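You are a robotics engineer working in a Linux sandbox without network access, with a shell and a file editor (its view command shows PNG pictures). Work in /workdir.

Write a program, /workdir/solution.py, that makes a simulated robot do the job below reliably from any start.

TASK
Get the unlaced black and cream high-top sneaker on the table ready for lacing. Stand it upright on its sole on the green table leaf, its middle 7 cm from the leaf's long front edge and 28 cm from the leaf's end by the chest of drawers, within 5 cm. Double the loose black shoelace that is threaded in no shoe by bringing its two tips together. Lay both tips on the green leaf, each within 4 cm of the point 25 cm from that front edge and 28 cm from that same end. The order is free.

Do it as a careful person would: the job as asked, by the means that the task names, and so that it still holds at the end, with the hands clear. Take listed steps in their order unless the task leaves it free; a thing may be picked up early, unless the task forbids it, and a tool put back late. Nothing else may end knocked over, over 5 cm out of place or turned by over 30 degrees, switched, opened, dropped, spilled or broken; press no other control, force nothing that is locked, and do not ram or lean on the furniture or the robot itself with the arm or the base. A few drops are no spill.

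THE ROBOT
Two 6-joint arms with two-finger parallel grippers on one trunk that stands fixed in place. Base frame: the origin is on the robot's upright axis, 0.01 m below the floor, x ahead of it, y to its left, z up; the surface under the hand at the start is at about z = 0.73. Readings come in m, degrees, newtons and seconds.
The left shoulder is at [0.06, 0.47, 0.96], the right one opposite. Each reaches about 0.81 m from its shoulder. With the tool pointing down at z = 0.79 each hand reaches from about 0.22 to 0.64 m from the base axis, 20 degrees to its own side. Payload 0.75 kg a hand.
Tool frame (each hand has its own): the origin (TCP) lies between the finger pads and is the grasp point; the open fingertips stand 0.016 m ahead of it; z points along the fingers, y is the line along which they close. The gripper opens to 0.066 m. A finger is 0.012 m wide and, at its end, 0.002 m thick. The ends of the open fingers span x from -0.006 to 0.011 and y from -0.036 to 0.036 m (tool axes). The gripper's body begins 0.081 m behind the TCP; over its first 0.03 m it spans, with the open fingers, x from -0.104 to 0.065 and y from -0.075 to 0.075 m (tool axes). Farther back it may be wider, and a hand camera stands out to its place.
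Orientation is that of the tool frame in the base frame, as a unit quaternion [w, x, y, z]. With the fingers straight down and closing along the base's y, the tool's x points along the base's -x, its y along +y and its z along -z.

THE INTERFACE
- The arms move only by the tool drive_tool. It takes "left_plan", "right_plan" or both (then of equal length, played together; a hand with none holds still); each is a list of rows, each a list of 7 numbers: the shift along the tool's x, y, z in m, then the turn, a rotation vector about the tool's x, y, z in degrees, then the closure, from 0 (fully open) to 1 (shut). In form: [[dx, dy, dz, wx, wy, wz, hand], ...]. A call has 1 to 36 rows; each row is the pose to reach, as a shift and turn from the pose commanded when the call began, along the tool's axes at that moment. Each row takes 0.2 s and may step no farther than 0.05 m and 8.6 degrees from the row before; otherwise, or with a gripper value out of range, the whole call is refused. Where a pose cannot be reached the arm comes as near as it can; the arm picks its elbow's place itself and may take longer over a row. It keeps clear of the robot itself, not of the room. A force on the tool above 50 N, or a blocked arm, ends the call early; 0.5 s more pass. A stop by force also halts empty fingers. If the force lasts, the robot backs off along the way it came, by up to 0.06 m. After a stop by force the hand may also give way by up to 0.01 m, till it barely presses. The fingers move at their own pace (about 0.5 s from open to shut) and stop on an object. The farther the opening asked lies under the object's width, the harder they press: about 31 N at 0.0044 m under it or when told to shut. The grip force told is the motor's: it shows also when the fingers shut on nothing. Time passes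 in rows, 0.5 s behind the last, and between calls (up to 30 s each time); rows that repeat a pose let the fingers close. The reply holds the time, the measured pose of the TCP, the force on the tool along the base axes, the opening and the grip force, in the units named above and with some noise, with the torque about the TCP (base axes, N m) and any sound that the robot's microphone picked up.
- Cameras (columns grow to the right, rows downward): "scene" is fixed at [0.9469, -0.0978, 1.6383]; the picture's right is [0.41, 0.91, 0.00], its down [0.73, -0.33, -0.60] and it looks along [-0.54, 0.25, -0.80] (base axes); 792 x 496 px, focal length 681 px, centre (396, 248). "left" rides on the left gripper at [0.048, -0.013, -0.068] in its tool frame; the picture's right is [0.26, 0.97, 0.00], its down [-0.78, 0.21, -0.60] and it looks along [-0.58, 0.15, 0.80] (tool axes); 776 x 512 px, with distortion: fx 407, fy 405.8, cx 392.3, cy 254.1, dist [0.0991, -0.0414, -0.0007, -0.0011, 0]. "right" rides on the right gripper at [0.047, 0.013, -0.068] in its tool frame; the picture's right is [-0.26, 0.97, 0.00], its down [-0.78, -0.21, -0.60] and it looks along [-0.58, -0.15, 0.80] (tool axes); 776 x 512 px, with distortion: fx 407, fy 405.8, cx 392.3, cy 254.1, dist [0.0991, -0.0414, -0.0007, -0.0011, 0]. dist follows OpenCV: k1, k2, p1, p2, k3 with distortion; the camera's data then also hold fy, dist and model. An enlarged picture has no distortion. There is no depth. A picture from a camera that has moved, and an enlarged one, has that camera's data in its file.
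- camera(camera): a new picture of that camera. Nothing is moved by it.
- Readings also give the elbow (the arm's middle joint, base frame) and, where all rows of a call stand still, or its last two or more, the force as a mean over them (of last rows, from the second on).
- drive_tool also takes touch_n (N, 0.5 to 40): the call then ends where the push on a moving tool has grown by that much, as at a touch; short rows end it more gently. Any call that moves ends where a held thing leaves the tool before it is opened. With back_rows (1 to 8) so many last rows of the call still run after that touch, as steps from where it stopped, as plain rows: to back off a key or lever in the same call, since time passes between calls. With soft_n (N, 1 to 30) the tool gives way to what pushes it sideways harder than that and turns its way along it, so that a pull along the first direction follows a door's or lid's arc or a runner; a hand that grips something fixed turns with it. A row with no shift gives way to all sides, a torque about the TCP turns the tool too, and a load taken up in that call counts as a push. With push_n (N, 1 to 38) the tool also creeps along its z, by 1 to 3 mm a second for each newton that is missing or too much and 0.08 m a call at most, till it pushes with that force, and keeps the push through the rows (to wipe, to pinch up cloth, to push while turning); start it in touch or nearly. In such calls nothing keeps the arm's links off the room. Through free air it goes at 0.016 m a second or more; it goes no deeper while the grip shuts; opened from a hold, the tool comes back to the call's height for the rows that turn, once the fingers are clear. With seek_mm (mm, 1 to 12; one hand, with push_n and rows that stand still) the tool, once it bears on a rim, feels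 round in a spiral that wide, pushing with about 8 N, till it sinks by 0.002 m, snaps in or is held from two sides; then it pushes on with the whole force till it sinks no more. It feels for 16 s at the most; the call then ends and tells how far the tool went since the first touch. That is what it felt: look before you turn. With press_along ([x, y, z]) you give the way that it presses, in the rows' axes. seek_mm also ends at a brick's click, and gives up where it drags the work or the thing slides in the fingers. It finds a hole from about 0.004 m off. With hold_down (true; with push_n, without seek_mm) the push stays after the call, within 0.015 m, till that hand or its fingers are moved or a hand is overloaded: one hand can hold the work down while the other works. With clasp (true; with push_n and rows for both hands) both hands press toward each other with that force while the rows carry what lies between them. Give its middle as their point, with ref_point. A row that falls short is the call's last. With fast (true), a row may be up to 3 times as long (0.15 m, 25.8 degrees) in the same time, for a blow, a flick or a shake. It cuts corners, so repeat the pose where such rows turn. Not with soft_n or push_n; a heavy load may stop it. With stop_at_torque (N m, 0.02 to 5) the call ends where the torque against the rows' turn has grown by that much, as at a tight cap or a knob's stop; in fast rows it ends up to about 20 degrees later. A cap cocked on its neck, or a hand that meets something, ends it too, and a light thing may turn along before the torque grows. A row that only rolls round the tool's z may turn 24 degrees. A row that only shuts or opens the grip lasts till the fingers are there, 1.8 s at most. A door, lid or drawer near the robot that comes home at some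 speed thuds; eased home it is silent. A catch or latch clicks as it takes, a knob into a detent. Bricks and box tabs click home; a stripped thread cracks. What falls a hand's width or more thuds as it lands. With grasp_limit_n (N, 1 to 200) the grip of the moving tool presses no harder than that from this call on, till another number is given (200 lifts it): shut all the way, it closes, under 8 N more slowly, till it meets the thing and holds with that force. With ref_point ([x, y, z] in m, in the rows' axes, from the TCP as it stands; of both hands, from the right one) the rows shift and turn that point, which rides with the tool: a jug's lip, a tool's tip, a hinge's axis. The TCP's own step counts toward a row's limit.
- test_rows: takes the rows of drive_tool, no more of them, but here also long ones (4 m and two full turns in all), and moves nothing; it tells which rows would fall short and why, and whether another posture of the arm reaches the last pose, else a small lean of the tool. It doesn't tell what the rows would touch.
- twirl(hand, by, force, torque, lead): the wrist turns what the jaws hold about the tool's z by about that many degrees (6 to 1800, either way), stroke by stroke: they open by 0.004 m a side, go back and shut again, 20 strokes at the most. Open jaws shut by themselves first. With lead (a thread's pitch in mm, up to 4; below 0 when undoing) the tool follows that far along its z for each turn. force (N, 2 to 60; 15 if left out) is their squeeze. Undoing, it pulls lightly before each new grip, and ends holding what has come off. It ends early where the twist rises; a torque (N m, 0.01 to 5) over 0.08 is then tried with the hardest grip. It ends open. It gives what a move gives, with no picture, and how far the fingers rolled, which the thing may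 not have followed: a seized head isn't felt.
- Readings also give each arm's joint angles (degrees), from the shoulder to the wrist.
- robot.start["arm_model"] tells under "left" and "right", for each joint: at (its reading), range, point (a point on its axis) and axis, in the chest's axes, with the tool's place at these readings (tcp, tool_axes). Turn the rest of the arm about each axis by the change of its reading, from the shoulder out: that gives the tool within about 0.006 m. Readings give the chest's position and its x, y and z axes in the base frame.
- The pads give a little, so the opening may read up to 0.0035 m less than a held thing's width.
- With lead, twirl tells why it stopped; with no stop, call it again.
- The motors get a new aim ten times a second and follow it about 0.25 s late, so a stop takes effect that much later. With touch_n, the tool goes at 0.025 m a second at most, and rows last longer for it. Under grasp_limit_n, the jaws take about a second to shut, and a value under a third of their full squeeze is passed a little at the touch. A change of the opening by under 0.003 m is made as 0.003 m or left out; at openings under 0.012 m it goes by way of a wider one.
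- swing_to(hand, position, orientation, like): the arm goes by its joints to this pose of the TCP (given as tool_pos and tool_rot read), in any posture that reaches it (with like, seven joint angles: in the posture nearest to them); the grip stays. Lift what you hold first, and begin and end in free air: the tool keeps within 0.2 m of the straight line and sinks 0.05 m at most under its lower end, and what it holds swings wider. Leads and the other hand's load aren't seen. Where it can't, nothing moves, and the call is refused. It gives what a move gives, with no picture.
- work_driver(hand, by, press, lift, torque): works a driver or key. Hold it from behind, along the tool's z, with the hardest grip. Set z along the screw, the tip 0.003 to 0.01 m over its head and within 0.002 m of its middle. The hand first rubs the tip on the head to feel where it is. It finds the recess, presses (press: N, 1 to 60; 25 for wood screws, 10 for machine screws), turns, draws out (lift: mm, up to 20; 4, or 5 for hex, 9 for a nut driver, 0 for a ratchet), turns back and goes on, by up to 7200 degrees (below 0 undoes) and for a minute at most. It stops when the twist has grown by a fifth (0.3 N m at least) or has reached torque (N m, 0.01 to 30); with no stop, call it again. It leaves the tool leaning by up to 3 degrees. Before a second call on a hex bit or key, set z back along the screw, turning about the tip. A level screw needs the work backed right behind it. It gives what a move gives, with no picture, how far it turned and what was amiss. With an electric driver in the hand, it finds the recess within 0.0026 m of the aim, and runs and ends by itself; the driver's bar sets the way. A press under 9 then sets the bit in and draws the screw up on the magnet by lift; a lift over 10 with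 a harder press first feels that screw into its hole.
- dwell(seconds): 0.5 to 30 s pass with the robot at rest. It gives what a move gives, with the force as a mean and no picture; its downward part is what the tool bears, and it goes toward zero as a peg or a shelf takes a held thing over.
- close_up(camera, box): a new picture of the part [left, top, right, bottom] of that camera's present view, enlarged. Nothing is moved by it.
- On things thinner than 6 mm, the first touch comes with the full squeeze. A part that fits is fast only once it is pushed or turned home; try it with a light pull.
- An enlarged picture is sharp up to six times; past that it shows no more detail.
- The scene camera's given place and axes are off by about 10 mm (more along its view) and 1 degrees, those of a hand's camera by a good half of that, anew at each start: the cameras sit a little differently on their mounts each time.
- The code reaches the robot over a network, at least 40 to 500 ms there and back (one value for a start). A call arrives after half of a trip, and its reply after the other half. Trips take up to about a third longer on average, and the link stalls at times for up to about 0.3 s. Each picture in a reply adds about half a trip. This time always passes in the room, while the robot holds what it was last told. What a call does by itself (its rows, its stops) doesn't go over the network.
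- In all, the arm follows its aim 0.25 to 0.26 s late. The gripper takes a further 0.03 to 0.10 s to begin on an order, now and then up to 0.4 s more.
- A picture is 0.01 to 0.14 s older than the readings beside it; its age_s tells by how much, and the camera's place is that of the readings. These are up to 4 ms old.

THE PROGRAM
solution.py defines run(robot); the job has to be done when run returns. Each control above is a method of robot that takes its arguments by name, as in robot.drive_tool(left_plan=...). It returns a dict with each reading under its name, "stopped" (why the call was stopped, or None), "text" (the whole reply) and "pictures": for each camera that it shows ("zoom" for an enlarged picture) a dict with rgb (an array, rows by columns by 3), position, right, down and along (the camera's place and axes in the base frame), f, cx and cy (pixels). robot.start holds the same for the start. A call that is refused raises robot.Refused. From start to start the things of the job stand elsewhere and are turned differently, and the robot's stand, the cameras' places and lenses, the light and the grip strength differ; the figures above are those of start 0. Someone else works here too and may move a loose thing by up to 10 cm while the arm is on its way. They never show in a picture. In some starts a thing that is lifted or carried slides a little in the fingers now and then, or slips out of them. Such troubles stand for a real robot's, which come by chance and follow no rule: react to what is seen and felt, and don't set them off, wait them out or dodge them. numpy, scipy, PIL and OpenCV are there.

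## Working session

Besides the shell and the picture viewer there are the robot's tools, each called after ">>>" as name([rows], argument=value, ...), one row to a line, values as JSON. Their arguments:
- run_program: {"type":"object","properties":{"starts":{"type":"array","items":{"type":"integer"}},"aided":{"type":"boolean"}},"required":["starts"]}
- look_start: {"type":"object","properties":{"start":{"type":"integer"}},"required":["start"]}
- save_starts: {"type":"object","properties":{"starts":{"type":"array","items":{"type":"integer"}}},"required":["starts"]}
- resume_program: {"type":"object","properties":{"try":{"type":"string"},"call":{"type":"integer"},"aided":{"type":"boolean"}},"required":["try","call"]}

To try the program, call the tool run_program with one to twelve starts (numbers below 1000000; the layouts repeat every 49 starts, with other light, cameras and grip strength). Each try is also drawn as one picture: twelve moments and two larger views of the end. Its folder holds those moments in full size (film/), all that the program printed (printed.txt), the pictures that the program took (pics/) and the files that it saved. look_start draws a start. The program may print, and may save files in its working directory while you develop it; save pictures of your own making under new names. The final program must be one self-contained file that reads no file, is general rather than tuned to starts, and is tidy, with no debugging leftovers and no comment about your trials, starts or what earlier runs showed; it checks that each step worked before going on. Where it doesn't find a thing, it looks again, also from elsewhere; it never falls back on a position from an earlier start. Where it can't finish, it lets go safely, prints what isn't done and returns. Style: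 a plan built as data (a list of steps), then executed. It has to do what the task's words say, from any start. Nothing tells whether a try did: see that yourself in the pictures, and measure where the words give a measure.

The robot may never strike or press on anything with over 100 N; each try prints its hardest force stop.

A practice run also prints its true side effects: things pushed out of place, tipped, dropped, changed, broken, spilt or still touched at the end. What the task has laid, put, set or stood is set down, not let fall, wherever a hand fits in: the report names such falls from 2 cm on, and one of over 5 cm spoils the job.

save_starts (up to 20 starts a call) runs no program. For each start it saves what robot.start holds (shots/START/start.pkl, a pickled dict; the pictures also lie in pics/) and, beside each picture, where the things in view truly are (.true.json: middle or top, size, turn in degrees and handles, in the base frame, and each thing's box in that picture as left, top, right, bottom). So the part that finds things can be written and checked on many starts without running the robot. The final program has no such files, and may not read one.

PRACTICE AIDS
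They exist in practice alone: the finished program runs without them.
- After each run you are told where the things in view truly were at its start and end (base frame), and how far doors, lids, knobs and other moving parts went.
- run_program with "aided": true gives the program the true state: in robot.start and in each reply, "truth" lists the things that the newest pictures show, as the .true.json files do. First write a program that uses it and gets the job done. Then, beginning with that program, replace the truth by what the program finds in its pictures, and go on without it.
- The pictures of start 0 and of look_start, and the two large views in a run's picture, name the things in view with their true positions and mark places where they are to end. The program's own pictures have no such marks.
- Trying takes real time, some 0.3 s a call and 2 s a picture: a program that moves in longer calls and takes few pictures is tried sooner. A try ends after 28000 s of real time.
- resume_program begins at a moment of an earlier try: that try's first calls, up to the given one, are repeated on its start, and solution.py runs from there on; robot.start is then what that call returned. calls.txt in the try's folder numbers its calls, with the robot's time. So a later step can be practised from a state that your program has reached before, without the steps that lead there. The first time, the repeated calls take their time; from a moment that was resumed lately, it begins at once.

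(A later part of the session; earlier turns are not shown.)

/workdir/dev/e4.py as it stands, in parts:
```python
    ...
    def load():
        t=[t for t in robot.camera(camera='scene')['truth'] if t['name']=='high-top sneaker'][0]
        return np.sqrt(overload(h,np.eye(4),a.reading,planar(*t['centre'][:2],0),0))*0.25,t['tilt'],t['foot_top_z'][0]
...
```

```bash
cd /workdir/src; cat p6_job.py
```

```text
# ---------------------------------------------------------------- the job

PARK = ((0.33, -0.36, 1.15), -135, 35, 25)
OUTLOOKS = [[((0.36, -0.13, 1.17), -115, 38, 45), ((0.42, -0.08, 1.17), -115, 52, 45)],
            [((0.42, -0.26, 1.13), -150, 30, 25), ((0.3, -0.15, 1.15), 0, 0, 0)],
            [((0.46, -0.16, 1.05), -80, 35, 50), ((0.44, -0.3, 1.05), -170, 20, 20)]]


class Job:
    def __init__(self, robot):
        self.arms = {hand: Arm(robot, hand) for hand in HANDS}
        self.atlas = self.shoe = self.released = None
        self.lace = np.zeros(AREA_POINTS.shape[:2], np.float32)
        self.leads, self.laid, self.pinches, self.checked = [], [], [], set()
        self.strength = SHOULDER_STRENGTH
        self.other_outlooks = cycle(OUTLOOKS[1:])

    # ---- moves

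    def tool(self, arm):
        return self.atlas.true(arm.hand, arm.reading)

    def travel(self, arm, reading):
        """Through free air to a pose (base frame), no higher than it takes to stay clear of everything."""
        leaf = self.atlas.leaf if self.atlas else planar(0, 0, 0, 0.73)
        for height in (0, 0.08, 0.14, 0.2, 0.26) if self.shoe is not None else (0.28,):
            ends = np.array([within_reach(arm.hand, raised(pose, max(leaf[2, 3] + height - pose[2, 3], 0)))
                             for pose in (arm.reading, reading)])
            first, last = joints(arm.hand, ends)
            way = tool_at(arm.hand, np.linspace(first, last, 2 + int(abs(last - first).max() / rad(12))))
            tools = inv(leaf) @ way
            room = np.minimum(clearance(tools, leaf, self.shoe, arm.opening), tools[:, 2, 3] - FINGERTIP)
            if room.min() > min(0.04, room[0] - 0.003, room[-1] - 0.003):
                break
        arm.drive([*way, reading], rest=2)

    def park(self, arm):
        if apart(arm.reading, perch(arm.hand, *PARK)) > 0.04:
            self.travel(arm, perch(arm.hand, *PARK))

    def take_turn(self, hand):
        """The arm that is to work, once the other is out of its way."""
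        for other in HANDS:
            if other != hand:
                self.park(self.arms[other])
        return self.arms[hand]

    def hover(self, arm, tool):
        self.travel(arm, within_reach(arm.hand, self.atlas.reading(arm.hand, tool)))

    def reach(self, arm, tool, pace=GENTLE, slack=0.003, tries=3):
        """Straight to a pose, with corrections until the arm has got there."""
        reading = self.atlas.reading(arm.hand, tool)
        for _ in range(tries):
            arm.drive([reading], pace)
            if apart(arm.reading, reading) < slack:
                break

    def touch_down(self, arm, tool):
        """Sink step by step to a pose and on from there, until something bears the hand so that it stays behind.
        The last step is then taken back."""
        aim, behind, free_force = self.atlas.reading(arm.hand, tool), 0, 12
        while aim[2, 3] - arm.reading[2, 3] < 0.025:
            before, step = arm.reading[2, 3], np.clip(0.6 * (arm.reading[2, 3] - aim[2, 3]), 0.005, 0.012)
            lower = raised(aim, before - step - aim[2, 3])
            arm.drive([lower], SLOW)
            sunk = before - arm.reading[2, 3]
            behind, free_force = (behind + step - sunk, free_force) if sunk < 0.6 * step else (0, arm.force[2])
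            if arm.force[2] - free_force > 12 or behind > (0.007 if arm.reading[2, 3] - aim[2, 3] < 0.008 else 0.018):
                return arm.command([lower, arm.reading], SLOW)
        raise Setback("the table was not felt")

    def withdraw(self, arm, way):
        for _ in range(2):
            start = arm.reading
            arm.drive([within_reach(arm.hand, raised(backed(start, 0.7 * way), 0.3 * way))], GENTLE)
            way -= apart(start, arm.reading)
            if way < 0.02:
                break

    def carry(self, arm, path, lift, holds):
        """Lift what is pinched a little and take it along the path, feeling after every stretch that it is still there.
        The lift comes from the shoulder alone, which so takes up the load before the way begins."""
        outward = unit(to_wrist(arm.hand, arm.reading))
        top = shifted(arm.reading, lift * (np.array([0, 0, 1]) - outward[2] * outward))
        for _ in range(3):
            if top[2, 3] - arm.reading[2, 3] > 0.2 * lift:
                arm.drive([top], SLOW)
        for stretch in np.split(raised(path[1:], lift), [1, *range(2, len(path) - 1, 2)]):
            stretched = joints(arm.hand, arm.reading)[2] < rad(62)
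            arm.drive([self.atlas.reading(arm.hand, tool) for tool in stretch], SLOW if stretched else GENTLE)
            if not holds():
                raise Setback("it slipped out of the fingers")

    def swing(self, arm, by):
        """Lift the sneaker, take it round the shoulder and set it down, with the arm stretched out all the while."""
        arm.flex(arm.grip_height + SHOE_LIFT, SHOE_WEIGHT)
        arm.drive(swung(arm.reading, SHOULDER[arm.hand], by * SHARES[1:]), GENTLE)
        arm.flex(arm.grip_height - 0.003, 0)

    def let_go(self):
        """After a setback: set down whatever is held, open, and rise clear of it."""
        for arm in self.arms.values():
            if arm.closure == 1:
                with suppress(Setback):
                    if arm.opening > 0.0007:
                        self.touch_down(arm, raised(self.tool(arm), arm.grip_height - arm.reading[2, 3]))
                with suppress(Setback):
                    arm.grip(SHOE_OPENING if arm.opening > 0.006 else 0.015)
            if arm.closure:
                with suppress(Setback):
                    self.withdraw(arm, 0.09)
                    arm.grip(OPEN)

    # ---- looks

    def look(self, arm):
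        picture, reading = arm.picture()
        view = View(picture, arm.mount, arm.opening)
        view.pose = self.atlas.learn_borders(Atlas.locator(arm.hand, reading), arm.mount, *border_rays(view))() @ arm.mount
        return view

    def outlooks(self, wider):
        """Each arm in turn at its places high over the table; a wider search looks from elsewhere as well."""
        places = OUTLOOKS[0] + (next(self.other_outlooks) if wider else [])
        for hand in sorted(HANDS, key=lambda hand: -apart(self.arms[hand].reading, perch(hand, *PARK))):
            arm = self.take_turn(hand)
            for place in places:
                self.travel(arm, perch(hand, *place))
                yield arm

    def take_stock(self, views):
        """Find the sneaker, the lace and whatever may be a tip of it in views from high up."""
        shoe, fit, seen = find_shoe(views, np.arange(0.04, 0.56, 0.02), np.arange(0, 0.52, 0.02), rad(np.arange(0, 360, 15)))
        self.shoe = shoe if fit > 0.55 and seen > 0.05 else None
        inks = [ink_map(view, self.shoe) for view in views]
        self.lace = (np.sum([strands(ink) > 0.5 for ink in inks], 0) > 0).astype(np.float32)
        found = sorted((tip for ink in inks for tip in find_tips(ink)), key=lambda tip: -tip.score)
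        leads = []
        while found:
            near = [tip for tip in found if apart(tip.pose, found[0].pose) < 0.04]
            found = [tip for tip in found if apart(tip.pose, near[0].pose) >= 0.04]
            leads.append(near[0]._replace(score=sum(tip.score * min(len(tip.course) / 12, 1) for tip in near)))
        self.leads = sorted((tip for tip in leads if tip.score > 0.2), key=lambda tip: -tip.score)[:4]

    def overview(self, wider=False):
        self.take_stock([self.look(arm) for arm in self.outlooks(wider)])
        self.checked.add("sneaker")

    def survey(self):
        """Find the leaf, and learn from it how the cameras and the joints are off."""
        for arm in self.arms.values():
            arm.drive([within_reach(arm.hand, raised(arm.reading, max(1.08 - arm.reading[2, 3], 0)))])
        for wider in (False, True):
            shots = [(arm, *arm.picture()) for arm in self.outlooks(wider)]
            for arm in self.arms.values():
                arm.mount = fit_mount([arm.first_picture] + [picture for who, picture, _ in shots if who is arm], arm.given_mount)
            views = [View(picture, arm.mount) for arm, picture, _ in shots]
            borders = [border_rays(view) for view in views]
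            leaf = rough_leaf([reading @ arm.mount for arm, _, reading in shots], borders)
            if leaf is not None:
                break
        else:
            raise Setback("the green leaf is not in sight")
        self.atlas = Atlas(leaf)
        tools = [self.atlas.learn_borders(Atlas.locator(arm.hand, reading), arm.mount, *rays)
                 for (arm, _, reading), rays in zip(shots, borders)]
        for view, tool, (arm, _, _) in zip(views, tools, shots):
            view.pose = tool() @ arm.mount
        self.take_stock(views)

    def check_shoe(self, arm):
        """Look at the sneaker from close by, since it may have been moved. Gives how far its collar is from where it was."""
        x, y, yaw = *self.shoe[:2, 3], yaw_of(self.shoe)
        shoe, fit, seen = find_shoe([self.look(arm)], x + np.linspace(-0.03, 0.03, 7), y + np.linspace(-0.03, 0.03, 7),
                                    yaw + rad(np.linspace(-15, 15, 7)), self.shoe)
        moved = apart(shoe @ COLLAR, self.shoe @ COLLAR)
        if fit < 0.6 or seen < 0.03 or moved > 0.03:
            self.shoe = None
            raise Setback("the sneaker is not where it was")
        self.shoe = shoe
        return moved

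    def close_tips(self, hand, tool, way=0.1):
        """The table's ink and the clear tips round the place where a tool touches it."""
        arm = self.take_turn(hand)
        self.hover(arm, lookout(tool, way))
        view = self.look(arm)
        ink = ink_map(view, self.shoe)
        return ink, clear_tips(view, ink)

    # ---- the sneaker

    def stand_shoe(self):
        self.checked.clear()
        for wider in (False, True):
            if self.shoe is None:
                self.overview(wider)
        if self.shoe is None:
            raise Setback("the sneaker is not to be seen upright on the table")
        if self.shoe_stands():
            return
        for _ in range(2):
            plan = plan_shoe(self.atlas.leaf, self.shoe, self.lace, self.strength, self.pinches)
            self.pinches.append(plan.path[0])
            arm, grip = self.take_turn(plan.hand), inv(self.shoe) @ plan.path[0]
            self.hover(arm, lookout(plan.path[0], 0.14))
            if self.check_shoe(arm) < 0.015:
                break
        self.reach(arm, backed(self.shoe @ grip, 0.07), slack=0.01)
        self.check_shoe(arm)
        arm.grip(SHOE_OPENING)
        self.reach(arm, backed(self.shoe @ grip, 0.05), slack=0.005, tries=2)
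        for way in (0.035, 0.017, 0):
            self.reach(arm, backed(self.shoe @ grip, way), SLOW, slack=0.007, tries=2)
            if apart(self.tool(arm), backed(self.shoe @ grip, way)) > 0.012:
                self.shoe = None
                raise Setback("a finger did not get into the sneaker")
        self.shoe = None
        arm.grip(0)
        if not 0.005 < arm.opening < 0.038:
            raise Setback("the collar is not between the fingers")
        if plan.swing:
            self.swing(arm, plan.swing)
        else:
            pinch = self.tool(arm)
            try:
                self.carry(arm, plan.path, SHOE_LIFT, lambda: arm.opening > 0.004)
            except Setback:
                self.strength -= 0.5 * (arm.opening > 0.004)
                raise
            self.touch_down(arm, raised(plan.path[-1], pinch[2, 3] - plan.path[-1, 2, 3]))
        arm.grip(SHOE_OPENING)
        self.withdraw(arm, 0.09)
        arm.grip(OPEN)
        self.overview()

    def shoe_stands(self):
        return self.shoe is not None and norm(self.shoe[:2, 3] - SHOE_GOAL) < 0.04 and self.shoe[0, 3] > 0.052

    # ---- the lace

    def is_laid(self, tip):
        return any(apart(tip.pose, other.pose) < 0.01 for other in self.laid)

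    def plan_for(self, tip, earlier=None):
        """A tip that has sprung back from where it was let go is taken about that much beyond its goal."""
        goal = goal_for(tip, self.laid).pose
        if self.released and not self.is_laid(self.released) and apart(tip.pose, self.released.pose) < 0.09:
            goal = shifted(goal, 0.8 * (place_of(self.released.pose) - place_of(tip.pose)))
        return plan_tip(self.atlas.leaf, self.shoe, tip.pose, goal, earlier)

    def loose_tips(self, plan, way):
        return [tip for tip in self.close_tips(plan.hand, plan.path[0], way)[1] if not self.is_laid(tip)]

    def home_in(self, tip):
        """Bring a hand over what may be a tip until it lies as expected. Gives it and the plan for it, or None if it is no tip."""
        for way in (0.1, 0.1, 0.1, 0.05, 0.05):
            plan = self.plan_for(tip)
            seen = self.loose_tips(plan, way) or self.loose_tips(plan, 0.16)
            if not seen:
                return None
            tip = min(seen, key=lambda other: apart(other.pose, tip.pose) - 0.1 * other.score)
            better = self.plan_for(tip, plan)
            if better.hand == plan.hand and alike(better.path[0], plan.path[0]):
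                return tip, better
        return None

    def next_tip(self):
        for wider in (None, False, True):
            if wider is not None:
                self.overview(wider)
            while self.leads:
                lead = self.leads.pop(0)
                with suppress(OutOfReach):
                    found = None if self.is_laid(lead) else self.home_in(lead)
                    if found:
                        return found
        raise Setback("no further lace tip is to be seen within reach")

    def lay_tip(self):
        tip, plan = self.next_tip()
        arm = self.arms[plan.hand]
        self.leads = [tip] + [lead for lead in self.leads if apart(lead.pose, tip.pose) > 0.04]
        self.checked.clear()
        arm.grip(TIP_OPENING)
        self.reach(arm, raised(plan.path[0], 0.025))
        self.touch_down(arm, plan.path[0])
        self.atlas.learn(Atlas.locator(arm.hand, arm.reading),
                         lambda tool: np.array([apply(tool, finger_points(TIP_OPENING))[:, 2].min() / 0.002]))
        arm.grip(0)
        if not 0.0007 < arm.opening < 0.005:
            raise Setback("the aglet is not between the fingers")
        self.leads.pop(0)
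        self.carry(arm, plan.path, TIP_LIFT, lambda: arm.opening > 0.0005)
        self.touch_down(arm, plan.path[-1])
        arm.grip(0.012)
        self.withdraw(arm, 0.05)
        arm.grip(OPEN)
        self.released = moved_to(tip, place_of(plan.path[-1] @ inv(plan.path[0]) @ tip.pose)[:2])
        self.sort_tips(plan, self.laid + [self.released])

    def sort_tips(self, plan, expected):
        """See which of the tips at the end of a way may stay; the others are to be moved. Tips that touch show no free ends."""
        ink, seen = self.close_tips(plan.hand, plan.path[-1])
        for tip in seen[:len(expected)]:
            expected.pop(np.argmin([norm(tip.course[:5] - other.course[:5]) for other in expected]))
        tips = sorted(seen + [tip for tip in expected if still_black(ink, tip)], key=off_goal)
        self.laid = [tip for tip in tips[:2] if off_goal(tip) < 0.027 and apart(tip.pose, tips[0].pose) < 0.032]
        self.leads = [tip for tip in seen if not self.is_laid(tip)] + self.leads
        self.checked.add("tips")

    def check_tips(self):
        self.sort_tips(plan_tip(self.atlas.leaf, self.shoe, self.laid[0].pose, self.laid[0].pose), list(self.laid))

    # ---- the end

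    def clear_hands(self):
        for arm in self.arms.values():
            self.park(arm)

    def hands_clear(self):
        return all(apart(arm.reading, perch(hand, *PARK)) < 0.05 for hand, arm in self.arms.items())


Step = namedtuple("Step", "name act done tries")
PLAN = [
    Step("find the green leaf", Job.survey, lambda job: job.atlas is not None, 2),
    Step("stand the sneaker at its place", Job.stand_shoe, Job.shoe_stands, 8),
    Step("lay one lace tip at its place", Job.lay_tip, lambda job: len(job.laid) >= 1, 7),
    Step("lay the other tip beside it", Job.lay_tip, lambda job: len(job.laid) == 2, 7),
    Step("see that both tips lie there", Job.check_tips, lambda job: "tips" in job.checked, 4),
    Step("see that the sneaker still stands there", Job.overview, lambda job: "sneaker" in job.checked, 4),
    Step("take the hands clear", Job.clear_hands, Job.hands_clear, 3),
]


def run(robot):
    """Always work on the first step that does not hold, so that what has come undone is done again."""
    job, tried = Job(robot), Counter()
    while True:
        step = next((step for step in PLAN if not step.done(job)), None)
        if step is None or tried[step.name] == step.tries:
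            break
        tried[step.name] += 1
        try:
            step.act(job)
        except Setback as setback:
            print(f"{step.name}: {setback}")
            job.let_go()
    with suppress(Setback):
        job.clear_hands()
    undone = [step.name for step in PLAN if not step.done(job)]
    print("Not done: " + "; ".join(undone) if undone else "Done.")
```

```bash
cd /workdir/src; cat p5_arm.py; cat ../dev/ed.py ../dev/wrap.py
```

```text
# ---------------------------------------------------------------- moving

Pace = namedtuple("Pace", "shift turn joint")
BRISK, GENTLE, SLOW = Pace(0.035, rad(7), rad(7)), Pace(0.014, rad(5), rad(2.5)), Pace(0.007, rad(3), rad(1.5))
SHOULDER_SPRING = 155  # N m a radian


class Arm:
    """One arm. Every move is reckoned from the pose that was last read, which takes out the sag as it goes."""

    def __init__(self, robot, hand):
        self.robot, self.hand = robot, hand
        self.closure, self.grip_height, self.lead = 0.0, None, np.zeros(6)
        self.note(robot.start)
        self.first_picture = robot.start["pictures"][hand]
        self.mount = self.given_mount = inv(self.reading) @ camera_pose(self.first_picture)

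    def note(self, reply):
        w, x, y, z = reply[self.hand + "_tool_rot"]
        self.reading = frame(Rotation.from_quat([x, y, z, w]).as_matrix(), reply[self.hand + "_tool_pos"])
        self.opening, self.force = reply[self.hand + "_opening"], np.array(reply[self.hand + "_force"])

    def send(self, rows):
        try:
            reply = self.robot.drive_tool(**{self.hand + "_plan": [[*map(float, row), self.closure] for row in rows]})
        except self.robot.Refused as refusal:
            raise Setback(f"a move of the {self.hand} hand was refused: {refusal}") from refusal
        self.note(reply)
        if reply["stopped"]:
            self.lead = np.zeros(6)
            raise Setback(f"the {self.hand} hand was stopped: {reply['stopped']}")

    def paced(self, targets, pace):
        """Poses through the targets, no farther apart than the pace allows."""
        poses = [targets[0]]
        for first, last in zip(targets, targets[1:]):
            swing = abs(joints(self.hand, last) - joints(self.hand, first))[:3].max()
            steps = max(apart(first, last) / pace.shift, angle_between(first, last) / pace.turn, swing / pace.joint)
            poses += list(blend(first, last, np.linspace(0, 1, int(steps) + 2)[1:]))
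        return np.array(poses)

    def command(self, aims, pace):
        """Move the command through the poses, of which the first is where it stands."""
        poses = self.paced(aims, pace)
        for first in range(0, len(poses) - 1, 20):
            steps = inv(poses[first]) @ poses[first + 1:first + 21]
            self.send(np.c_[place_of(steps), np.degrees(rotvec_of(steps))])

    def drive(self, readings, pace=BRISK, rest=0):
        """Pass through the poses (base frame, as they are to read), and rest for some rows at the last.
        A joint that turns round first gets its play taken up."""
        wanted = joints(self.hand, self.paced([self.reading, *readings], pace))
        aims = [wanted[0] + self.lead]
        for before, after in zip(wanted, wanted[1:]):
            lead = np.clip(self.lead + 4 * (after - before), -play(after), play(after))
            aims += [before + lead] * int(abs(lead - self.lead).max() > rad(0.6)) + [after + lead]
            self.lead = lead
        self.command(tool_at(self.hand, np.array(aims + aims[-1:] * rest)), Pace(0.045, rad(8), rad(9)))

    def flex(self, height, weight):
        """Bring the hand to a height by the elbow alone. The shoulder stays where it is and is set to bear the weight."""
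        for _ in range(3):
            angles, wrist = joints(self.hand, self.reading), to_wrist(self.hand, self.reading)
            unborne = np.cross(wrist, self.force + [0, 0, weight]) @ about_z(angles[0])[:, 1]
            eased = angles + self.lead + [0, unborne / SHOULDER_SPRING, 0, 0, 0, 0]
            bend = (self.reading[2, 3] - height) / (FOREARM * np.sin(angles[1] + angles[2]))
            first, level, last = tool_at(self.hand, np.array([angles + self.lead, eased, eased + [0, 0, bend, 0, 0, 0]]))
            self.lead = eased - angles
            self.command([first, shifted(level, to_wrist(self.hand, last) - to_wrist(self.hand, level))], SLOW._replace(joint=rad(1)))
            self.lead = np.clip(self.lead, -play(angles), play(angles))
            if abs(self.reading[2, 3] - height) < 0.004:
                break

    def grip(self, opening):
        self.closure, self.grip_height = float(np.clip(1 - opening / OPEN, 0, 1)), self.reading[2, 3]
        self.send(np.zeros((3, 6)))

    def picture(self):
        """A picture, with the tool's reading at that moment."""
        picture = self.robot.camera(camera=self.hand)["pictures"][self.hand]
        return picture, camera_pose(picture) @ inv(self.given_mount)


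def perch(hand, position, yaw, tilt, towards):
    """A pose in the base frame as given for the right hand, mirrored for the left."""
    side = 1 if hand == "right" else -1
    return frame(pointing(side * rad(yaw), rad(tilt), side * rad(towards)), np.array(position) * [1, side, 1])


import glob
def path(f): return glob.glob(f'/workdir/src/{f}*.py')[0]
def sub(f,a,b):
    p=path(f); s=open(p).read(); assert s.count(a)==1,(f,a,s.count(a)); open(p,'w').write(s.replace(a,b))
def between(f,a,b,new):
    p=path(f); s=open(p).read(); assert s.count(a)==1,(f,a,s.count(a)); i=s.index(a); j=s.index(b,i+len(a)); open(p,'w').write(s[:i]+new+s[j:])
import sys,pickle,time,functools,traceback
sys.path.insert(0,'/workdir/dev')
import numpy as np, cv2
import sol
from sol import *
np.set_printoptions(precision=3,suppress=True,linewidth=220)
def pack(r):
    r=dict(r); r.pop('text',None)
    if r.get('pictures'): r['pictures']={k:{**p,'rgb':cv2.imencode('.png',p['rgb'])[1]} for k,p in r['pictures'].items()}
    return r
def unpack(r):
    r=dict(r)
    if r.get('pictures'): r['pictures']={k:{**p,'rgb':cv2.imdecode(p['rgb'],1)} for k,p in r['pictures'].items()}
    return r
class Log:
    def __init__(s,robot,out=None):
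        s.r=robot; s.start=robot.start; s.Refused=robot.Refused; s.log=[('start',{},pack(robot.start))]; s.things={}; s.tips=[]; s.last={}; s.out=out or open('diag.txt','w'); s.see(robot.start); s.npic=0; s.views=[]; s.job=None; s.close=0; s.keep=False
    def see(s,r):
        s.last.update(r)
        if r.get('pictures'):
            s.fresh=r.get('truth') or []
            for t in s.fresh: s.things[t['name']]=t
    def __getattr__(s,name):
        def call(**kw):
            r=getattr(s.r,name)(**kw); s.log.append((name,kw,pack(r))); s.see(r); s.npic+=name=='camera'; return r
        return call
    def say(s,*a): print(f"[{len(s.log)-1} {s.last['time_s']:.0f}s p{s.npic}]",*a,file=s.out,flush=True)
    def leaf(s):
        L=s.things['table front leaf']; a=np.radians(L['yaw']); u=-np.array([np.cos(a),np.sin(a)])
        if u[1]<0: u=-u
        v=np.array([u[1],-u[0]]); o=np.array(L['top'][:2])-u*L['size'][0]/2-v*L['size'][1]/2
        return planar(o[0],o[1],np.arctan2(v[1],v[0]),L['top'][2])
    def true(s,name):
        if 'table front leaf' not in s.things: return []
        return [(inv(s.leaf())@planar(*t['centre'][:2],rad(t['yaw']),t['centre'][2]),t['tilt']) for t in s.fresh if t['name']==name]
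def P(T): return 'None' if T is None else f"({T[0,3]*1000:.0f},{T[1,3]*1000:.0f},{T[2,3]*1000:.0f}|{np.degrees(yaw_of(T)):.0f})"
def after(owner,name,f):
    g=getattr(owner,name); g=getattr(g,'orig',g)
    def w(*a,**k):
        try: r=g(*a,**k)
        except Setback as e: R.say(name,'SETBACK',str(e)[:70]); raise
        f(r,*a,**k); return r
    w.orig=g; setattr(owner,name,w)
def tilt(T): return round(np.degrees(np.arccos(min(1,-T[2,2]))))
def hook(log):
    global R; R=log
    tr=lambda n:' '.join(P(T)+f't{t}' for T,t in R.true(n))
    def looked(v,job,arm): R.job=job; v.rgb=R.last['pictures'][arm.hand]['rgb']; v.n=R.npic; v.hand=arm.hand; v.true_shoe=R.true('high-top sneaker'); v.true_tips=R.true('lace tip'); v.shoe=job.shoe; R.views.append(v) if R.keep else None
    after(Job,'look',looked)
    def stock(r,job,views):
        R.job=job
        R.say('stock shoe',P(job.shoe),'true',tr('high-top sneaker'),'leads',' '.join(P(t.pose)+f'{t.score:.1f}' for t in job.leads),'true',tr('lace tip'))
    after(Job,'take_stock',stock)
    after(sol,'find_shoe',lambda r,*a,**k:R.say('  find_shoe',P(r[0]),f'fit {r[1]:.2f} seen {r[2]:.4f}','true',tr('high-top sneaker')))
    after(sol,'clear_tips',lambda r,*a,**k:R.say('  tips',' '.join(P(t.pose)+f'{t.score:.2f}/{len(t.course)}' for t in r[:5]),'true',tr('lace tip')) if getattr(R,'close',0) else None)
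    g=getattr(Job.close_tips,'orig',Job.close_tips)
    def ct(*a,**k):
        R.close=1; r=g(*a,**k); R.close=0; return r
    ct.orig=g; Job.close_tips=ct
    for n in ('plan_shoe','plan_tip'): after(sol,n,lambda r,*a,n=n,**k:R.say(n,r.hand,f'{r.cost:.1f}',P(r.path[0]),tilt(r.path[0]),'->',P(r.path[-1]),tilt(r.path[-1])))
    after(sol,'goal_for',lambda r,*a:setattr(R,'goal',r.pose))
    after(Job,'sort_tips',lambda r,job,*a,**k:R.say('sorted goal',P(getattr(R,'goal',None)),'laid',*[P(t.pose) for t in job.laid],'leads',*[P(t.pose) for t in job.leads]))
    F=lambda arm:np.array(R.last[arm.hand+'_force']).round()
    after(Job,'touch_down',lambda r,job,arm,tool,*a,**k:R.say('touch',P(job.tool(arm)),'aim',P(tool),F(arm)))
    after(Job,'carry',lambda r,job,arm,*a,**k:R.say('carried',P(job.tool(arm)),arm.opening))
    after(Arm,'grip',lambda r,arm,o,*a,**k:R.say('grip',arm.hand,o,'->',arm.opening,P(R.job.tool(arm)) if R.job else '',F(arm)) if o==0 else None)
    def peek(tag,arm):
        if arm.opening>0.006 and R.things: R.r.camera and R.see(R.r.camera(camera='scene')); R.say('   peek',tag,tr('high-top sneaker'),f'o{arm.opening*1000:.1f}')
    def gripped(r,arm,o,*a,**k):
        if o==0: R.say('grip',arm.hand,arm.opening,P(R.job.tool(arm)),F(arm)); peek('pinch',arm)
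    after(Arm,'grip',gripped)
    after(Job,'carry',lambda r,job,arm,*a,**k:(R.say('carried',P(job.tool(arm)),arm.opening),peek('carried',arm)))
    after(Arm,'flex',lambda r,arm,h,w:(R.say('flex',f'{1000*(arm.reading[2,3]-h):.0f}',F(arm),np.degrees(joints(arm.hand,arm.reading)[2]).round()),peek('flex',arm)))
    def driven(r,arm,readings,pace=None,rest=0):
        print(f"{len(R.log)-1} {arm.hand[0]} err",((place_of(arm.reading)-place_of(readings[-1]))*1000).round(),'F',round(norm(F(arm))),'z',round(1000*R.job.tool(arm)[2,3]) if R.job else '','elb',round(np.degrees(joints(arm.hand,arm.reading)[2])),f'o{arm.opening*1000:.1f}',sys._getframe(2).f_code.co_name,file=R.moves,flush=True)
    R.moves=open('moves.txt','w'); after(Arm,'drive',driven)
    sol.print=lambda *a:(R.say('PRINT',str(a[0])[:110]),print(str(a[0])[:60]))
def run(robot,main=None):
    log=Log(robot); hook(log); t=time.time()
    try:
        (main or sol.run)(log)
        if log.things:
            log.camera(camera='scene'); log.say('END shoe',*[P(T)+f't{t}' for T,t in log.true('high-top sneaker')],'tips',*[P(T) for T,t in log.true('lace tip')],f'real {time.time()-t:.0f} cpu {time.process_time():.0f}')
    finally: pickle.dump(log.log,open('log.pkl','wb'))
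class Replay:
    class Refused(Exception): pass
    class End(Exception): pass
    def __init__(s,run):
        s.log=pickle.load(open(f'/workdir/runs/{run}/log.pkl','rb')); s.start=unpack(s.log[0][2]); s.i=0
    def __getattr__(s,name):
        def call(**kw):
            s.i+=1
            if s.i>=len(s.log) or s.log[s.i][0]!=name: raise Replay.End(f'{s.i} {name}')
            return unpack(s.log[s.i][2])
        return call
```

```bash
cd /workdir/src; cat p3_lace.py; cat ../dev/u9.py ../dev/rep.py ../dev/stub.py ../dev/d.sh; grep -n "SHOE_BOXES" -A4 p2_things.py | head -20
```

```text
# ---------------------------------------------------------------- the lace

CELL = 0.001
STRIDE = 0.006
AREA = np.array([[0.009, -0.04], [0.56, 0.84]])
AREA_POINTS = vec(*np.meshgrid(*[np.arange(*span, CELL) for span in AREA.T], indexing="ij"), 0.0015)
Tip = namedtuple("Tip", "pose score course")


def cells(points):
    return ((points[..., :2] - AREA[0]) / CELL)[..., ::-1]


def from_above(view, image):
    """An image laid out on the table's cells."""
    sigma = max(0.3, 0.4 * view.lens.focal[0] * CELL / view.pose[2, 3])
    return sample(blur(image, sigma), view.pixels(AREA_POINTS))


def without_seam(view, ink):
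    """Along the seam behind the leaf, only the ink that is darker than the seam itself."""
    darkness = cv2.morphologyEx(np.log(from_above(view, view.light) + 0.1), cv2.MORPH_BLACKHAT, np.ones((13, 13), np.uint8))
    band = abs(AREA_POINTS[..., 0] - 0.3045) < 0.005
    seam = np.minimum(median_filter((darkness * (band & np.isfinite(ink))).max(0), 201), 0.6)
    return np.where(band, np.minimum(ink, np.maximum(darkness - 1.15 * seam, 0) / 0.3), ink)


def ink_map(view, shoe):
    """How black each spot of the table is; nan where the view does not show it."""
    shown = view.free.astype(np.float32)
    if shoe is not None:
        points = FINE_SKIN.points
        for part in (points[:, 0] < -0.02, abs(points[:, 0] - 0.01) < 0.05, points[:, 0] > 0.04):
            outline = view.pixels(apply(shoe, points[part] * [1.06, 1.2, 1.05])).clip(-5000, 5000)
            cv2.fillConvexPoly(shown, cv2.convexHull(outline.astype(np.int32)), 0)
    near = norm(AREA_POINTS - place_of(view.pose), axis=-1) < 1.8 * view.pose[2, 3]
    ink = np.where(near & (sample(shown, view.pixels(AREA_POINTS)) > 0.99), from_above(view, view.black), np.nan)
    ground = cv2.morphologyEx(blur(np.nan_to_num(ink), 1), cv2.MORPH_OPEN, np.ones((13, 13), np.uint8))
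    ground = np.minimum(blur(ground, 2), 0.5)
    return without_seam(view, (ink - ground) / (1 - ground))


def arc(centre, radius, half_angle, count, middle=0.0):
    angles = middle + np.linspace(-half_angle, half_angle, count)
    return vec(centre + radius * np.cos(angles), radius * np.sin(angles), 0)


# Around an aglet (x toward its free end): the aglet itself, the bare table beside its free half, and where the lace goes on.
CORE = vec(np.linspace(-0.009, 0.0095, 9), 0, 0)
HALO = np.vstack([arc(0.009, 0.0055, np.pi / 2, 9), arc(0.009, 0.009, 0.5, 5),
                  vec(*grid([-0.001, 0.002, 0.005], [-0.0055, 0.0055]), 0)])
TAIL = arc(-0.011, 0.012, 1.6, 15, np.pi)
ACROSS = vec(*grid(np.linspace(-0.005, 0.007, 7), np.linspace(-0.006, 0.006, 13)), 0)


def strands(ink):
    """The ink that belongs to long, narrow lines on the table."""
    dark = ((ink > 0.5) & (AREA_POINTS[..., 1] > 0)).astype(np.uint8)
    blobs = cv2.morphologyEx(dark, cv2.MORPH_OPEN, cv2.getStructuringElement(cv2.MORPH_ELLIPSE, (17, 17)))
    _, labels, stats, _ = cv2.connectedComponentsWithStats(dark & ~cv2.dilate(blobs, np.ones((25, 25), np.uint8)))
    long = (stats[:, cv2.CC_STAT_AREA] > 100) & (np.arange(len(stats)) > 0)
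    return np.where(long[labels], ink, 0 * ink)


def aglet_score(ink, lace, poses):
    core, halo, tail = [sample(image, cells(apply(poses, part)), np.nan) for image, part in ((ink, CORE), (ink, HALO), (lace, TAIL))]
    line = (core.mean(-1) + np.sort(core, -1)[..., :2].mean(-1)) / 2
    goes_on = np.nan_to_num(tail, nan=0.3).max(-1)
    return np.nan_to_num(np.minimum(line, goes_on) - halo.max(-1) - 0.2 * halo.mean(-1), nan=-1)


def follow(ink, aglet):
    """The lace's course from an aglet's free end on, stride by stride, as far as it shows as a narrow line."""
    course, heading = list(apply(aglet, vec(0.012 - STRIDE * np.arange(5), 0, 0))), yaw_of(aglet) + np.pi
    bends = rad(np.arange(-50, 51, 10))
    while len(course) < 50:
        steps = planar(*course[-1][:2], heading + bends)
        line, left, right = sample(ink, cells(apply(steps, vec(STRIDE, [0, 0.009, -0.009], 0))), np.nan).T
        scores = np.nan_to_num(line - 0.7 * np.fmin(left, right) - 0.1 * bends ** 2)
        if scores.max() < 0.25:
            break
        course.append(apply(steps[scores.argmax()], [STRIDE, 0, 0]))
        heading += bends[scores.argmax()]
    return np.array(course)


def peaks(score, poses, least):
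    """The poses on the table, polished, at which a score has its highest peaks."""
    scores, found = score(poses), []
    while len(scores) and scores.max() > least and len(found) < 10:
        seed = poses[scores.argmax()]
        found.append(planar(*polish(lambda p: -score(planar(*p)), np.r_[seed[:2, 3], yaw_of(seed)], np.array([0.001, 0.001, 0.06]))))
        scores[apart(poses, seed) < 0.007] = 0
    return found


def find_tips(ink):
    """The lace's free ends: poses at the aglets' middles, with x toward the end. The clearest comes first."""
    score, smooth = partial(aglet_score, ink, strands(ink)), blur(ink, 1.2)
    spots = AREA_POINTS[(ink > 0.25) & (AREA_POINTS[..., 1] > -0.012)]
    ring = arc(0, 0.008, np.pi * 15 / 16, 16)
    around = sample(ink, cells(spots[:, None] + ring), 1.0)
    ends = around.mean(1) < 0.3
    spots, inward = spots[ends], np.clip(around[ends] - 0.2, 0, 1) @ ring
    yaws = bearing(-inward)[:, None] + rad([-16, -8, 0, 8, 16])
    poses = (planar(spots[:, :1], spots[:, 1:2], yaws) @ planar(-0.009, 0, 0)).reshape(-1, 4, 4)
    tips = []
    for fit in peaks(score, poses[poses[:, 1, 3] > -0.005], 0.12):
        width = np.nansum(sample(ink, cells(apply(fit, ACROSS)), np.nan)) / 7 * CELL
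        tips.append(Tip(fit, float(score(fit) - 400 * max(width - 0.0038, 0)), follow(smooth, fit)))

    def part_of(tip, other):
        """The same aglet once more, or the ribbon where it narrows into that."""
        again = tip.score < other.score and norm(tip.course[1:4, None] - other.course[:6], axis=-1).min(1).mean() < 0.004
        return again or norm(tip.course[0] - other.course[4]) < 0.008 and abs(wrap(yaw_of(tip.pose) - yaw_of(other.pose))) < 1

    def genuine(tip):
        """No part of the things behind the leaf or of another tip."""
        return tip.score > 0.12 and distance_to(LOW_THINGS, tip.course[:1]) > 0 and not any(part_of(tip, other) for other in tips)

    return sorted(filter(genuine, tips), key=lambda tip: -tip.score)


def glint_score(tone, poses):
    """How much lighter a bar of an aglet's size is, in each of its thirds, than what lies beside and beyond it."""
    def mean(along, aside=0):
        return sample(tone, cells(apply(poses, vec(along, aside, 0))), np.nan).mean(-1)

    thirds = np.linspace(-0.009, 0.009, 12).reshape(3, 4)
    core, left, right = np.array([[mean(third, aside) for third in thirds] for aside in (0, 0.0028, -0.0028)])
    ridge = (core - np.maximum(left, right)).min(0)
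    ends = np.minimum(core[0] - mean([-0.016, -0.014]), core[2] - mean([0.014, 0.016]))
    return np.nan_to_num(0.7 * np.minimum(ridge, ends) + 0.15 * (ridge + ends))


def find_glints(view, ink):
    """Aglets on the leaf, told from close by through their metal sheen, also where they touch the lace."""
    def inked(pose, points):
        return sample(smooth, cells(apply(pose, points))).mean()

    tone = from_above(view, np.log(view.light + 0.1) - 0.42 * view.green)
    smooth, spots = blur(np.nan_to_num(ink), 1.2), AREA_POINTS[(ink > 0.15) & (tone - blur(tone, 3) > 0.05)]
    tone[np.isnan(ink) | (abs(AREA_POINTS[..., 0] - 0.15) > 0.141) | (AREA_POINTS[..., 1] < 0.004)] = np.nan
    poses = planar(spots[:, :1], spots[:, 1:2], rad(np.arange(0, 180, 8))).reshape(-1, 4, 4)
    fits = [max(fit, fit @ planar(0, 0, np.pi), key=lambda pose: inked(pose, CORE / 2 - [0.018, 0, 0]))
            for fit in peaks(partial(glint_score, tone), poses, 0.19) if inked(fit, CORE) > 0.35]
    return [Tip(fit, float(glint_score(tone, fit)), follow(smooth, fit)) for fit in fits]


def clear_tips(view, ink):
    """The tips that a close view shows beyond doubt."""
    tips = [tip for tip in find_tips(ink) if tip.score > 0.25]
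    for glint in find_glints(view, ink):
        if all(norm(tip.course[:5] - place_of(glint.pose), axis=1).min() > 0.005 for tip in tips):
            tips.append(glint)
    return tips


def still_black(ink, tip):
    """Whether lace lies about where a tip should be."""
    poses = tip.pose @ planar(*grid(*[np.linspace(-0.008, 0.008, 9)] * 2, rad(np.arange(-40, 41, 10))))
    return np.nan_to_num(sample(ink, cells(apply(poses, CORE)), np.nan).mean(-1)).max() > 0.5


def moved_to(tip, spot):
    """A tip as it comes to rest when drawn to a spot: the end keeps its bend, and the lace behind it lines up with the pull."""
    def behind(way):
        last = min(int(way / STRIDE), len(tip.course) - 1)
        return tip.course[last] + (way - last * STRIDE) * unit(tip.course[last] - tip.course[last - 4])

    here, there = place_of(tip.pose), np.r_[spot, 0]
    by = bearing(there - behind(max(0.07, norm(there - here)))) - bearing(here - behind(0.07))
    pose = planar(*spot, yaw_of(tip.pose) + by)
    return Tip(pose, tip.score, apply(pose @ inv(tip.pose), tip.course[:13]))


def off_goal(tip):
    """How far an aglet lies from the goal: its middle or its outer half, whichever is farther."""
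    return norm(tip.course[1:3, :2] - TIP_GOAL, axis=1).max()


def goal_for(tip, laid):
    """How a tip is to lie: just to its own side of the goal, or close beside the other tip without touching its lace."""
    if not laid:
        return moved_to(tip, TIP_GOAL + [0, 0.009 * np.sign(tip.pose[1, 3] - TIP_GOAL[1])])

    def cost(goal):
        gap = norm(goal.course[:, None] - laid[0].course, axis=-1).min()
        return (off_goal(goal) / 0.017) ** 4 + (apart(goal.pose, laid[0].pose) / 0.017) ** 4 + (max(0.014 - gap, 0) / 0.004) ** 2

    return min((moved_to(tip, TIP_GOAL + shift) for shift in vec(*grid(*[np.linspace(-0.02, 0.02, 11)] * 2))), key=cost)


from u1 import *
def P(T): return f"({T[0,3]*1000:.0f},{T[1,3]*1000:.0f}|{np.degrees(yaw_of(T)):.0f})"
for s in range(49):
    L=true_leaf(s); out=''; bad=0
    for T in true_tips(s):
        T[2,3]=0; tip=Tip(T,1,apply(T,vec(0.012-STRIDE*np.arange(5),0,0))); out+=' '+P(T)
        for h in (-1,1):
            try: p=plan_tip(L,planar(0.08,0.28,h*np.pi/2),T,goal_for(tip,[]).pose); out+=f' {p.hand[0]}{p.cost:.0f}'; bad+=p.cost>4
            except Setback: out+=' X'; bad+=1
    if bad or len(true_tips(s))<2: print(s,out)
import sys,glob,re
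for d in sorted(sum([glob.glob(f'/workdir/runs/{a}*/') for a in sys.argv[1:]],[]),key=lambda d:(d.split('/')[-2][:3],int(d.split('start')[-1][:-1]))):
    out=d.split('/')[-2].replace('_start',':')
    for l in open(d+'diag.txt'):
        t,l=l.strip().split('] ',1); l=l.strip(); w=l.split()
        if w[0]=='plan_shoe': out+=f" |{w[1][0]}{float(w[2]):.0f} t{w[4]}"
        elif w[0]=='peek' and len(w)>3: m=re.match(r'\((.*),(.*),(.*)\|(.*)\)t(.*)',w[2]); out+=f" {w[1][0]}[{m[4]} t{m[5]} {w[3][:3]}]"
        elif w[0]=='PRINT' and w[1]!='Done.': out+=' !'+t.split()[0][1:]+l.split(':',1)[1][:34]+('..'+l[-22:] if 'stopped' in l else '')
        elif w[0]=='grip' and w[1]!='SETBACK' and float(w[2])<0.006: out+=f' g{float(w[2])*1000:.1f}'
        elif w[0]=='END': out+=' END '+t.split()[1]+' '+re.sub(r' real.*','',l[9:])
    print(out)
import sys; sys.path.insert(0,'/workdir/dev')
from wrap import run
#!/bin/bash
# d.sh RUN from to
awk -v a=$2 -v b=$3 '{n=substr($1,2)+0; if(n>=a&&n<=b) print}' /workdir/runs/$1/diag.txt | grep -v "find_shoe\|carried\|touch (" | sed 's/,0|/|/g; s/ [0-9]*s p/ p/' | cut -c1-${4:-200}
10:SHOE_BOXES = [((first, -width, 0), (last, width, height)) for first, last, width, height in 0.001 * np.array(
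11-    [[-144, -125, 32, 145], [-125, -25, 44, 150], [-25, 5, 44, 125], [5, 50, 52, 98], [50, 115, 52, 68], [115, 144, 38, 52]])]
12-COLLAR, RIM = planar(-0.08, -0.001, 0), np.array([0.044, 0.032])
13-Skin = namedtuple("Skin", "points areas cream")
14-
```

```bash
cd /workdir/dev; ls ../runs | tail -14; ./d.sh 028_start16 150 900 190 | head -90
```

```text
026_start9
027_start33
028_start15
028_start16
028_start19
028_start20
028_start22
028_start23
028_start25
028_start26
028_start27
028_start29
028_start32
028_start33
[167 p34] stock shoe (53,380|108) true (53,381,76|108)t0 leads (265,89|0)3.7 (249,290|-129)2.9 true (249,292,1|-131)t0 (267,90,1|1)t3
[167 p34] plan_tip left 7.8 (257,94,17|156) 41 -> (258,275,16|61) 0
[172 p35]   tips  true (249,292,1|-131)t0 (267,90,1|1)t3
[174 p36]   tips  true (249,292,1|-131)t0 (267,90,1|1)t3
[174 p36] PRINT lay the other tip beside it: no further lace tip is to be seen within reach
[174 p36] plan_shoe left 0.3 (90,260,113|18) 5 -> (72,154,113|-0) 5
[184 p38] drive SETBACK the left hand was stopped: stopped in row 4 (left hand): the force on 
[184 p38] PRINT stand the sneaker at its place: the left hand was stopped: stopped in row 4 (left hand): the force on the tool
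[186 p38] plan_shoe left 0.3 (85,254,113|-168) 5 -> (78,154,113|180) 5
[197 p40] grip left 0.0248 (96,261,111|-162) [-6. 11.  3.]
[197 p40]    peek pinch (54,377,76|108)t0 o24.8
[226 p44] stock shoe (77,282|87) true (78,282,76|88)t0 leads (264,89|2)1.8 (249,292|-131)1.7 true (249,292,1|-131)t0 (267,90,1|1)t3
[226 p44] plan_tip right 9.3 (257,89,16|2) 8 -> (252,272,17|-95) 42
[230 p45]   tips (266,90|-0)0.55/23 true (249,292,1|-131)t0 (267,90,1|1)t3
[230 p45] plan_tip right 7.2 (261,90,16|-0) 0 -> (253,272,17|-100) 42
[239 p45] grip right 0.0019 (262,91,14|-1) [4. 4. 7.]
[257 p46]   tips  true (249,292,1|-131)t0 (263,285,1|-106)t3
[257 p46] sorted goal (258,276|-122) laid leads (249,292|-131)
[257 p46] plan_tip left 0.0 (248,291,16|49) 0 -> (257,275,16|52) 0
[263 p47]   tips (249,292|-131)0.83/13 (264,285|-105)0.75/16 true (249,292,1|-131)t0 (263,285,1|-106)t3
[263 p47] plan_tip left 0.0 (249,291,16|49) 0 -> (257,275,16|52) 0
[273 p47] grip left 0.0 (251,289,17|49) [-3.  1.  7.]
[273 p47] PRINT lay one lace tip at its place: the aglet is not between the fingers
[276 p47] plan_tip left 0.0 (249,291,16|49) 0 -> (257,275,16|52) 0
[278 p48]   tips (250,290|-127)0.83/18 (260,290|-105)0.77/13 true (250,290,1|-129)t0 (259,289,1|-106)t3
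[278 p48] plan_tip left 0.0 (249,289,16|53) 0 -> (256,277,16|54) 0
[288 p48] grip left 0.0043 (251,288,15|53) [-14.  11.   8.]
[308 p49]   tips  true (258,276,1|-124)t1 (263,279,1|-124)t3
[308 p49] sorted goal (250,289|-126) laid (257,278|-109) leads
[319 p53] stock shoe (71,270|75) true (71,271,76|75)t0 leads  true (258,276,1|-124)t1 (263,279,1|-124)t3
[342 p61] stock shoe (70,270|75) true (71,271,76|75)t0 leads  true (258,276,1|-124)t1 (263,279,1|-124)t3
[342 p61] PRINT lay the other tip beside it: no further lace tip is to be seen within reach
[354 p65] stock shoe (71,271|75) true (71,271,76|75)t0 leads  true (258,276,1|-124)t1 (263,279,1|-124)t3
[382 p73] stock shoe (70,270|75) true (71,271,76|75)t0 leads  true (258,276,1|-124)t1 (263,279,1|-124)t3
[382 p73] PRINT lay the other tip beside it: no further lace tip is to be seen within reach
[392 p77] stock shoe (70,271|74) true (71,271,76|75)t0 leads  true (258,276,1|-124)t1 (263,279,1|-124)t3
[415 p85] stock shoe (71,271|75) true (71,271,76|75)t0 leads  true (258,276,1|-124)t1 (263,279,1|-124)t3
[415 p85] PRINT lay the other tip beside it: no further lace tip is to be seen within reach
[427 p89] stock shoe (70,271|75) true (71,271,76|75)t0 leads  true (258,276,1|-124)t1 (263,279,1|-124)t3
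[455 p97] stock shoe (70,270|75) true (71,271,76|75)t0 leads  true (258,276,1|-124)t1 (263,279,1|-124)t3
[455 p97] PRINT lay the other tip beside it: no further lace tip is to be seen within reach
[465 p101] stock shoe (70,271|75) true (71,271,76|75)t0 leads  true (258,276,1|-124)t1 (263,279,1|-124)t3
[488 p109] stock shoe (70,271|74) true (71,271,76|75)t0 leads  true (258,276,1|-124)t1 (263,279,1|-124)t3
[488 p109] PRINT lay the other tip beside it: no further lace tip is to be seen within reach
[491 p109] PRINT Not done: lay the other tip beside it
[492 p110] END shoe (71,271,76|75)t0 tips (258,276,1|-124) (263,279,1|-124) real 1568 cpu 145
```

```bash
cd /workdir/dev; cat > c14.py <<'E'
import sys,glob,pickle,numpy as np
from scipy.spatial.transform import Rotation as Ro
# forces during the insertion into the collar
for d in sorted(sum([glob.glob(f'/workdir/runs/{a}*/') for a in sys.argv[1:]],[])):
    log=pickle.load(open(d+'log.pkl','rb')); mv={}
    for l in open(d+'moves.txt'):
        n=int(l.split()[0]); e=np.array(l[l.index('[')+1:l.index(']')].split(),float); mv[n]=(e,l.split()[-1])
    out=''
    for i,(name,kw,r) in enumerate(log):
        if name!='drive_tool': continue
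        h=list(kw)[0][:-5]; c=kw[h+'_plan'][0][6]
        if abs(c-(1-.05/.066))<1e-3 and i in mv and mv[i][1]=='reach':
            w,x,y,z=r[h+'_tool_rot']; R=Ro.from_quat([x,y,z,w]).as_matrix(); F=np.array(r[h+'_force'])
            out+=f" {-mv[i][0]@R[:,2]:.0f}/{-F@R[:,2]:.0f}"; last=i
        elif out and i==last+1 and not out.endswith('|'):
            out+=f" o{r[h+'_opening']*1000:.0f} |"
    print(d.split('/')[-2].replace('_start',':'),out)
E
OMP_NUM_THREADS=1 python3 c14.py 026 028
```

```text
026:0  4/6 0/6 2/7 2/9 o25 |
026:11  -1/20 2/23 -2/25 -2/22 o21 | 3/6 -0/5 -0/5 -1/5 o12 |
026:12  -3/4 1/5 -3/3 5/7 -5/4 o14 | -0/6 0/6 0/6 2/6 o12 | 5/6 -1/6 1/6 2/8 2/9 o28 |
026:13  1/8 -2/10 -0/10 1/11 o16 |
026:14  1/5 -2/6 1/5 6/9 -1/9 o36 |
026:32  -2/5 6/9 21/22 -14/15 o50 | -10/-1 13/-3 -5/5 -2/3 3/5 o14 | 0/5 0/6 -1/5 1/5 o13 |
026:33  -1/2 4/6 -0/7 2/10 o13 | 0/7 -1/6 -0/5 0/7 o13 |
026:45  4/6 -5/5 5/6 -2/5 o21 | -1/5 -1/4 0/8 -0/8 o15 |
026:5  3/10 -1/9 -0/11 -0/12 o15 | 4/5 -0/5 2/7 -1/7 o12 |
026:6  1/5 -1/6 1/8 -1/8 o13 | 2/7 1/7 2/8 4/16 o33 | 1/7 2/8 1/8 3/16 o26 |
026:8  3/6 0/6 1/6 4/9 o24 | 3/5 -0/4 2/6 -1/5 o12 |
026:9  2/5 0/6 -4/5 5/6 o16 | -1/6 1/6 1/6 3/9 o25 |
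028:15  4/5 -2/3 1/5 1/5 o12 |
028:16  -1/3 0/5 -2/5 1/6 o24 | -1/6 1/6 0/6 2/8 o21 | 1/4 7/16 7/24 o54 | 1/5 -0/6 1/6 -1/5 o25 |
028:19  1/15 0/17 -0/19 -1/21 o20 | 5/5 0/6 1/5 2/8 o27 |
028:20  0/18 0/17 -1/21 1/23 o18 | -2/4 3/5 1/7 4/13 o28 |
028:22  1/8 -0/9 2/12 10/18 9/13 o29 | 5/8 -2/4 1/9 1/10 2/12 o15 | 2/6 1/6 0/6 1/6 o10 |
028:23  3/4 -1/9 -2/11 0/11 o15 | 2/6 -1/5 -1/2 0/5 o13 |
028:25  3/5 -1/4 4/8 3/11 o29 | 0/2 -1/5 -1/5 1/5 o13 |
028:26  -2/6 1/5 -4/5 3/5 o14 | 0/3 1/7 1/9 5/14 o29 |
028:27  3/-4 -2/5 -3/3 2/3 o12 | 0/6 -2/4 1/6 2/9 o23 | -0/6 -1/5 2/7 1/8 o23 |
028:29  0/12 -0/13 -1/13 0/15 o19 | 4/6 0/7 1/6 0/7 o25 |
028:32  3/6 16/17 16/22 o50 | -1/-2 6/4 -6/6 -1/5 o12 | -1/6 0/6 -1/5 -0/4 o13 |
028:33  3/8 0/10 -1/10 -0/13 o13 | 0/6 1/5 1/8 2/8 o28 |
```

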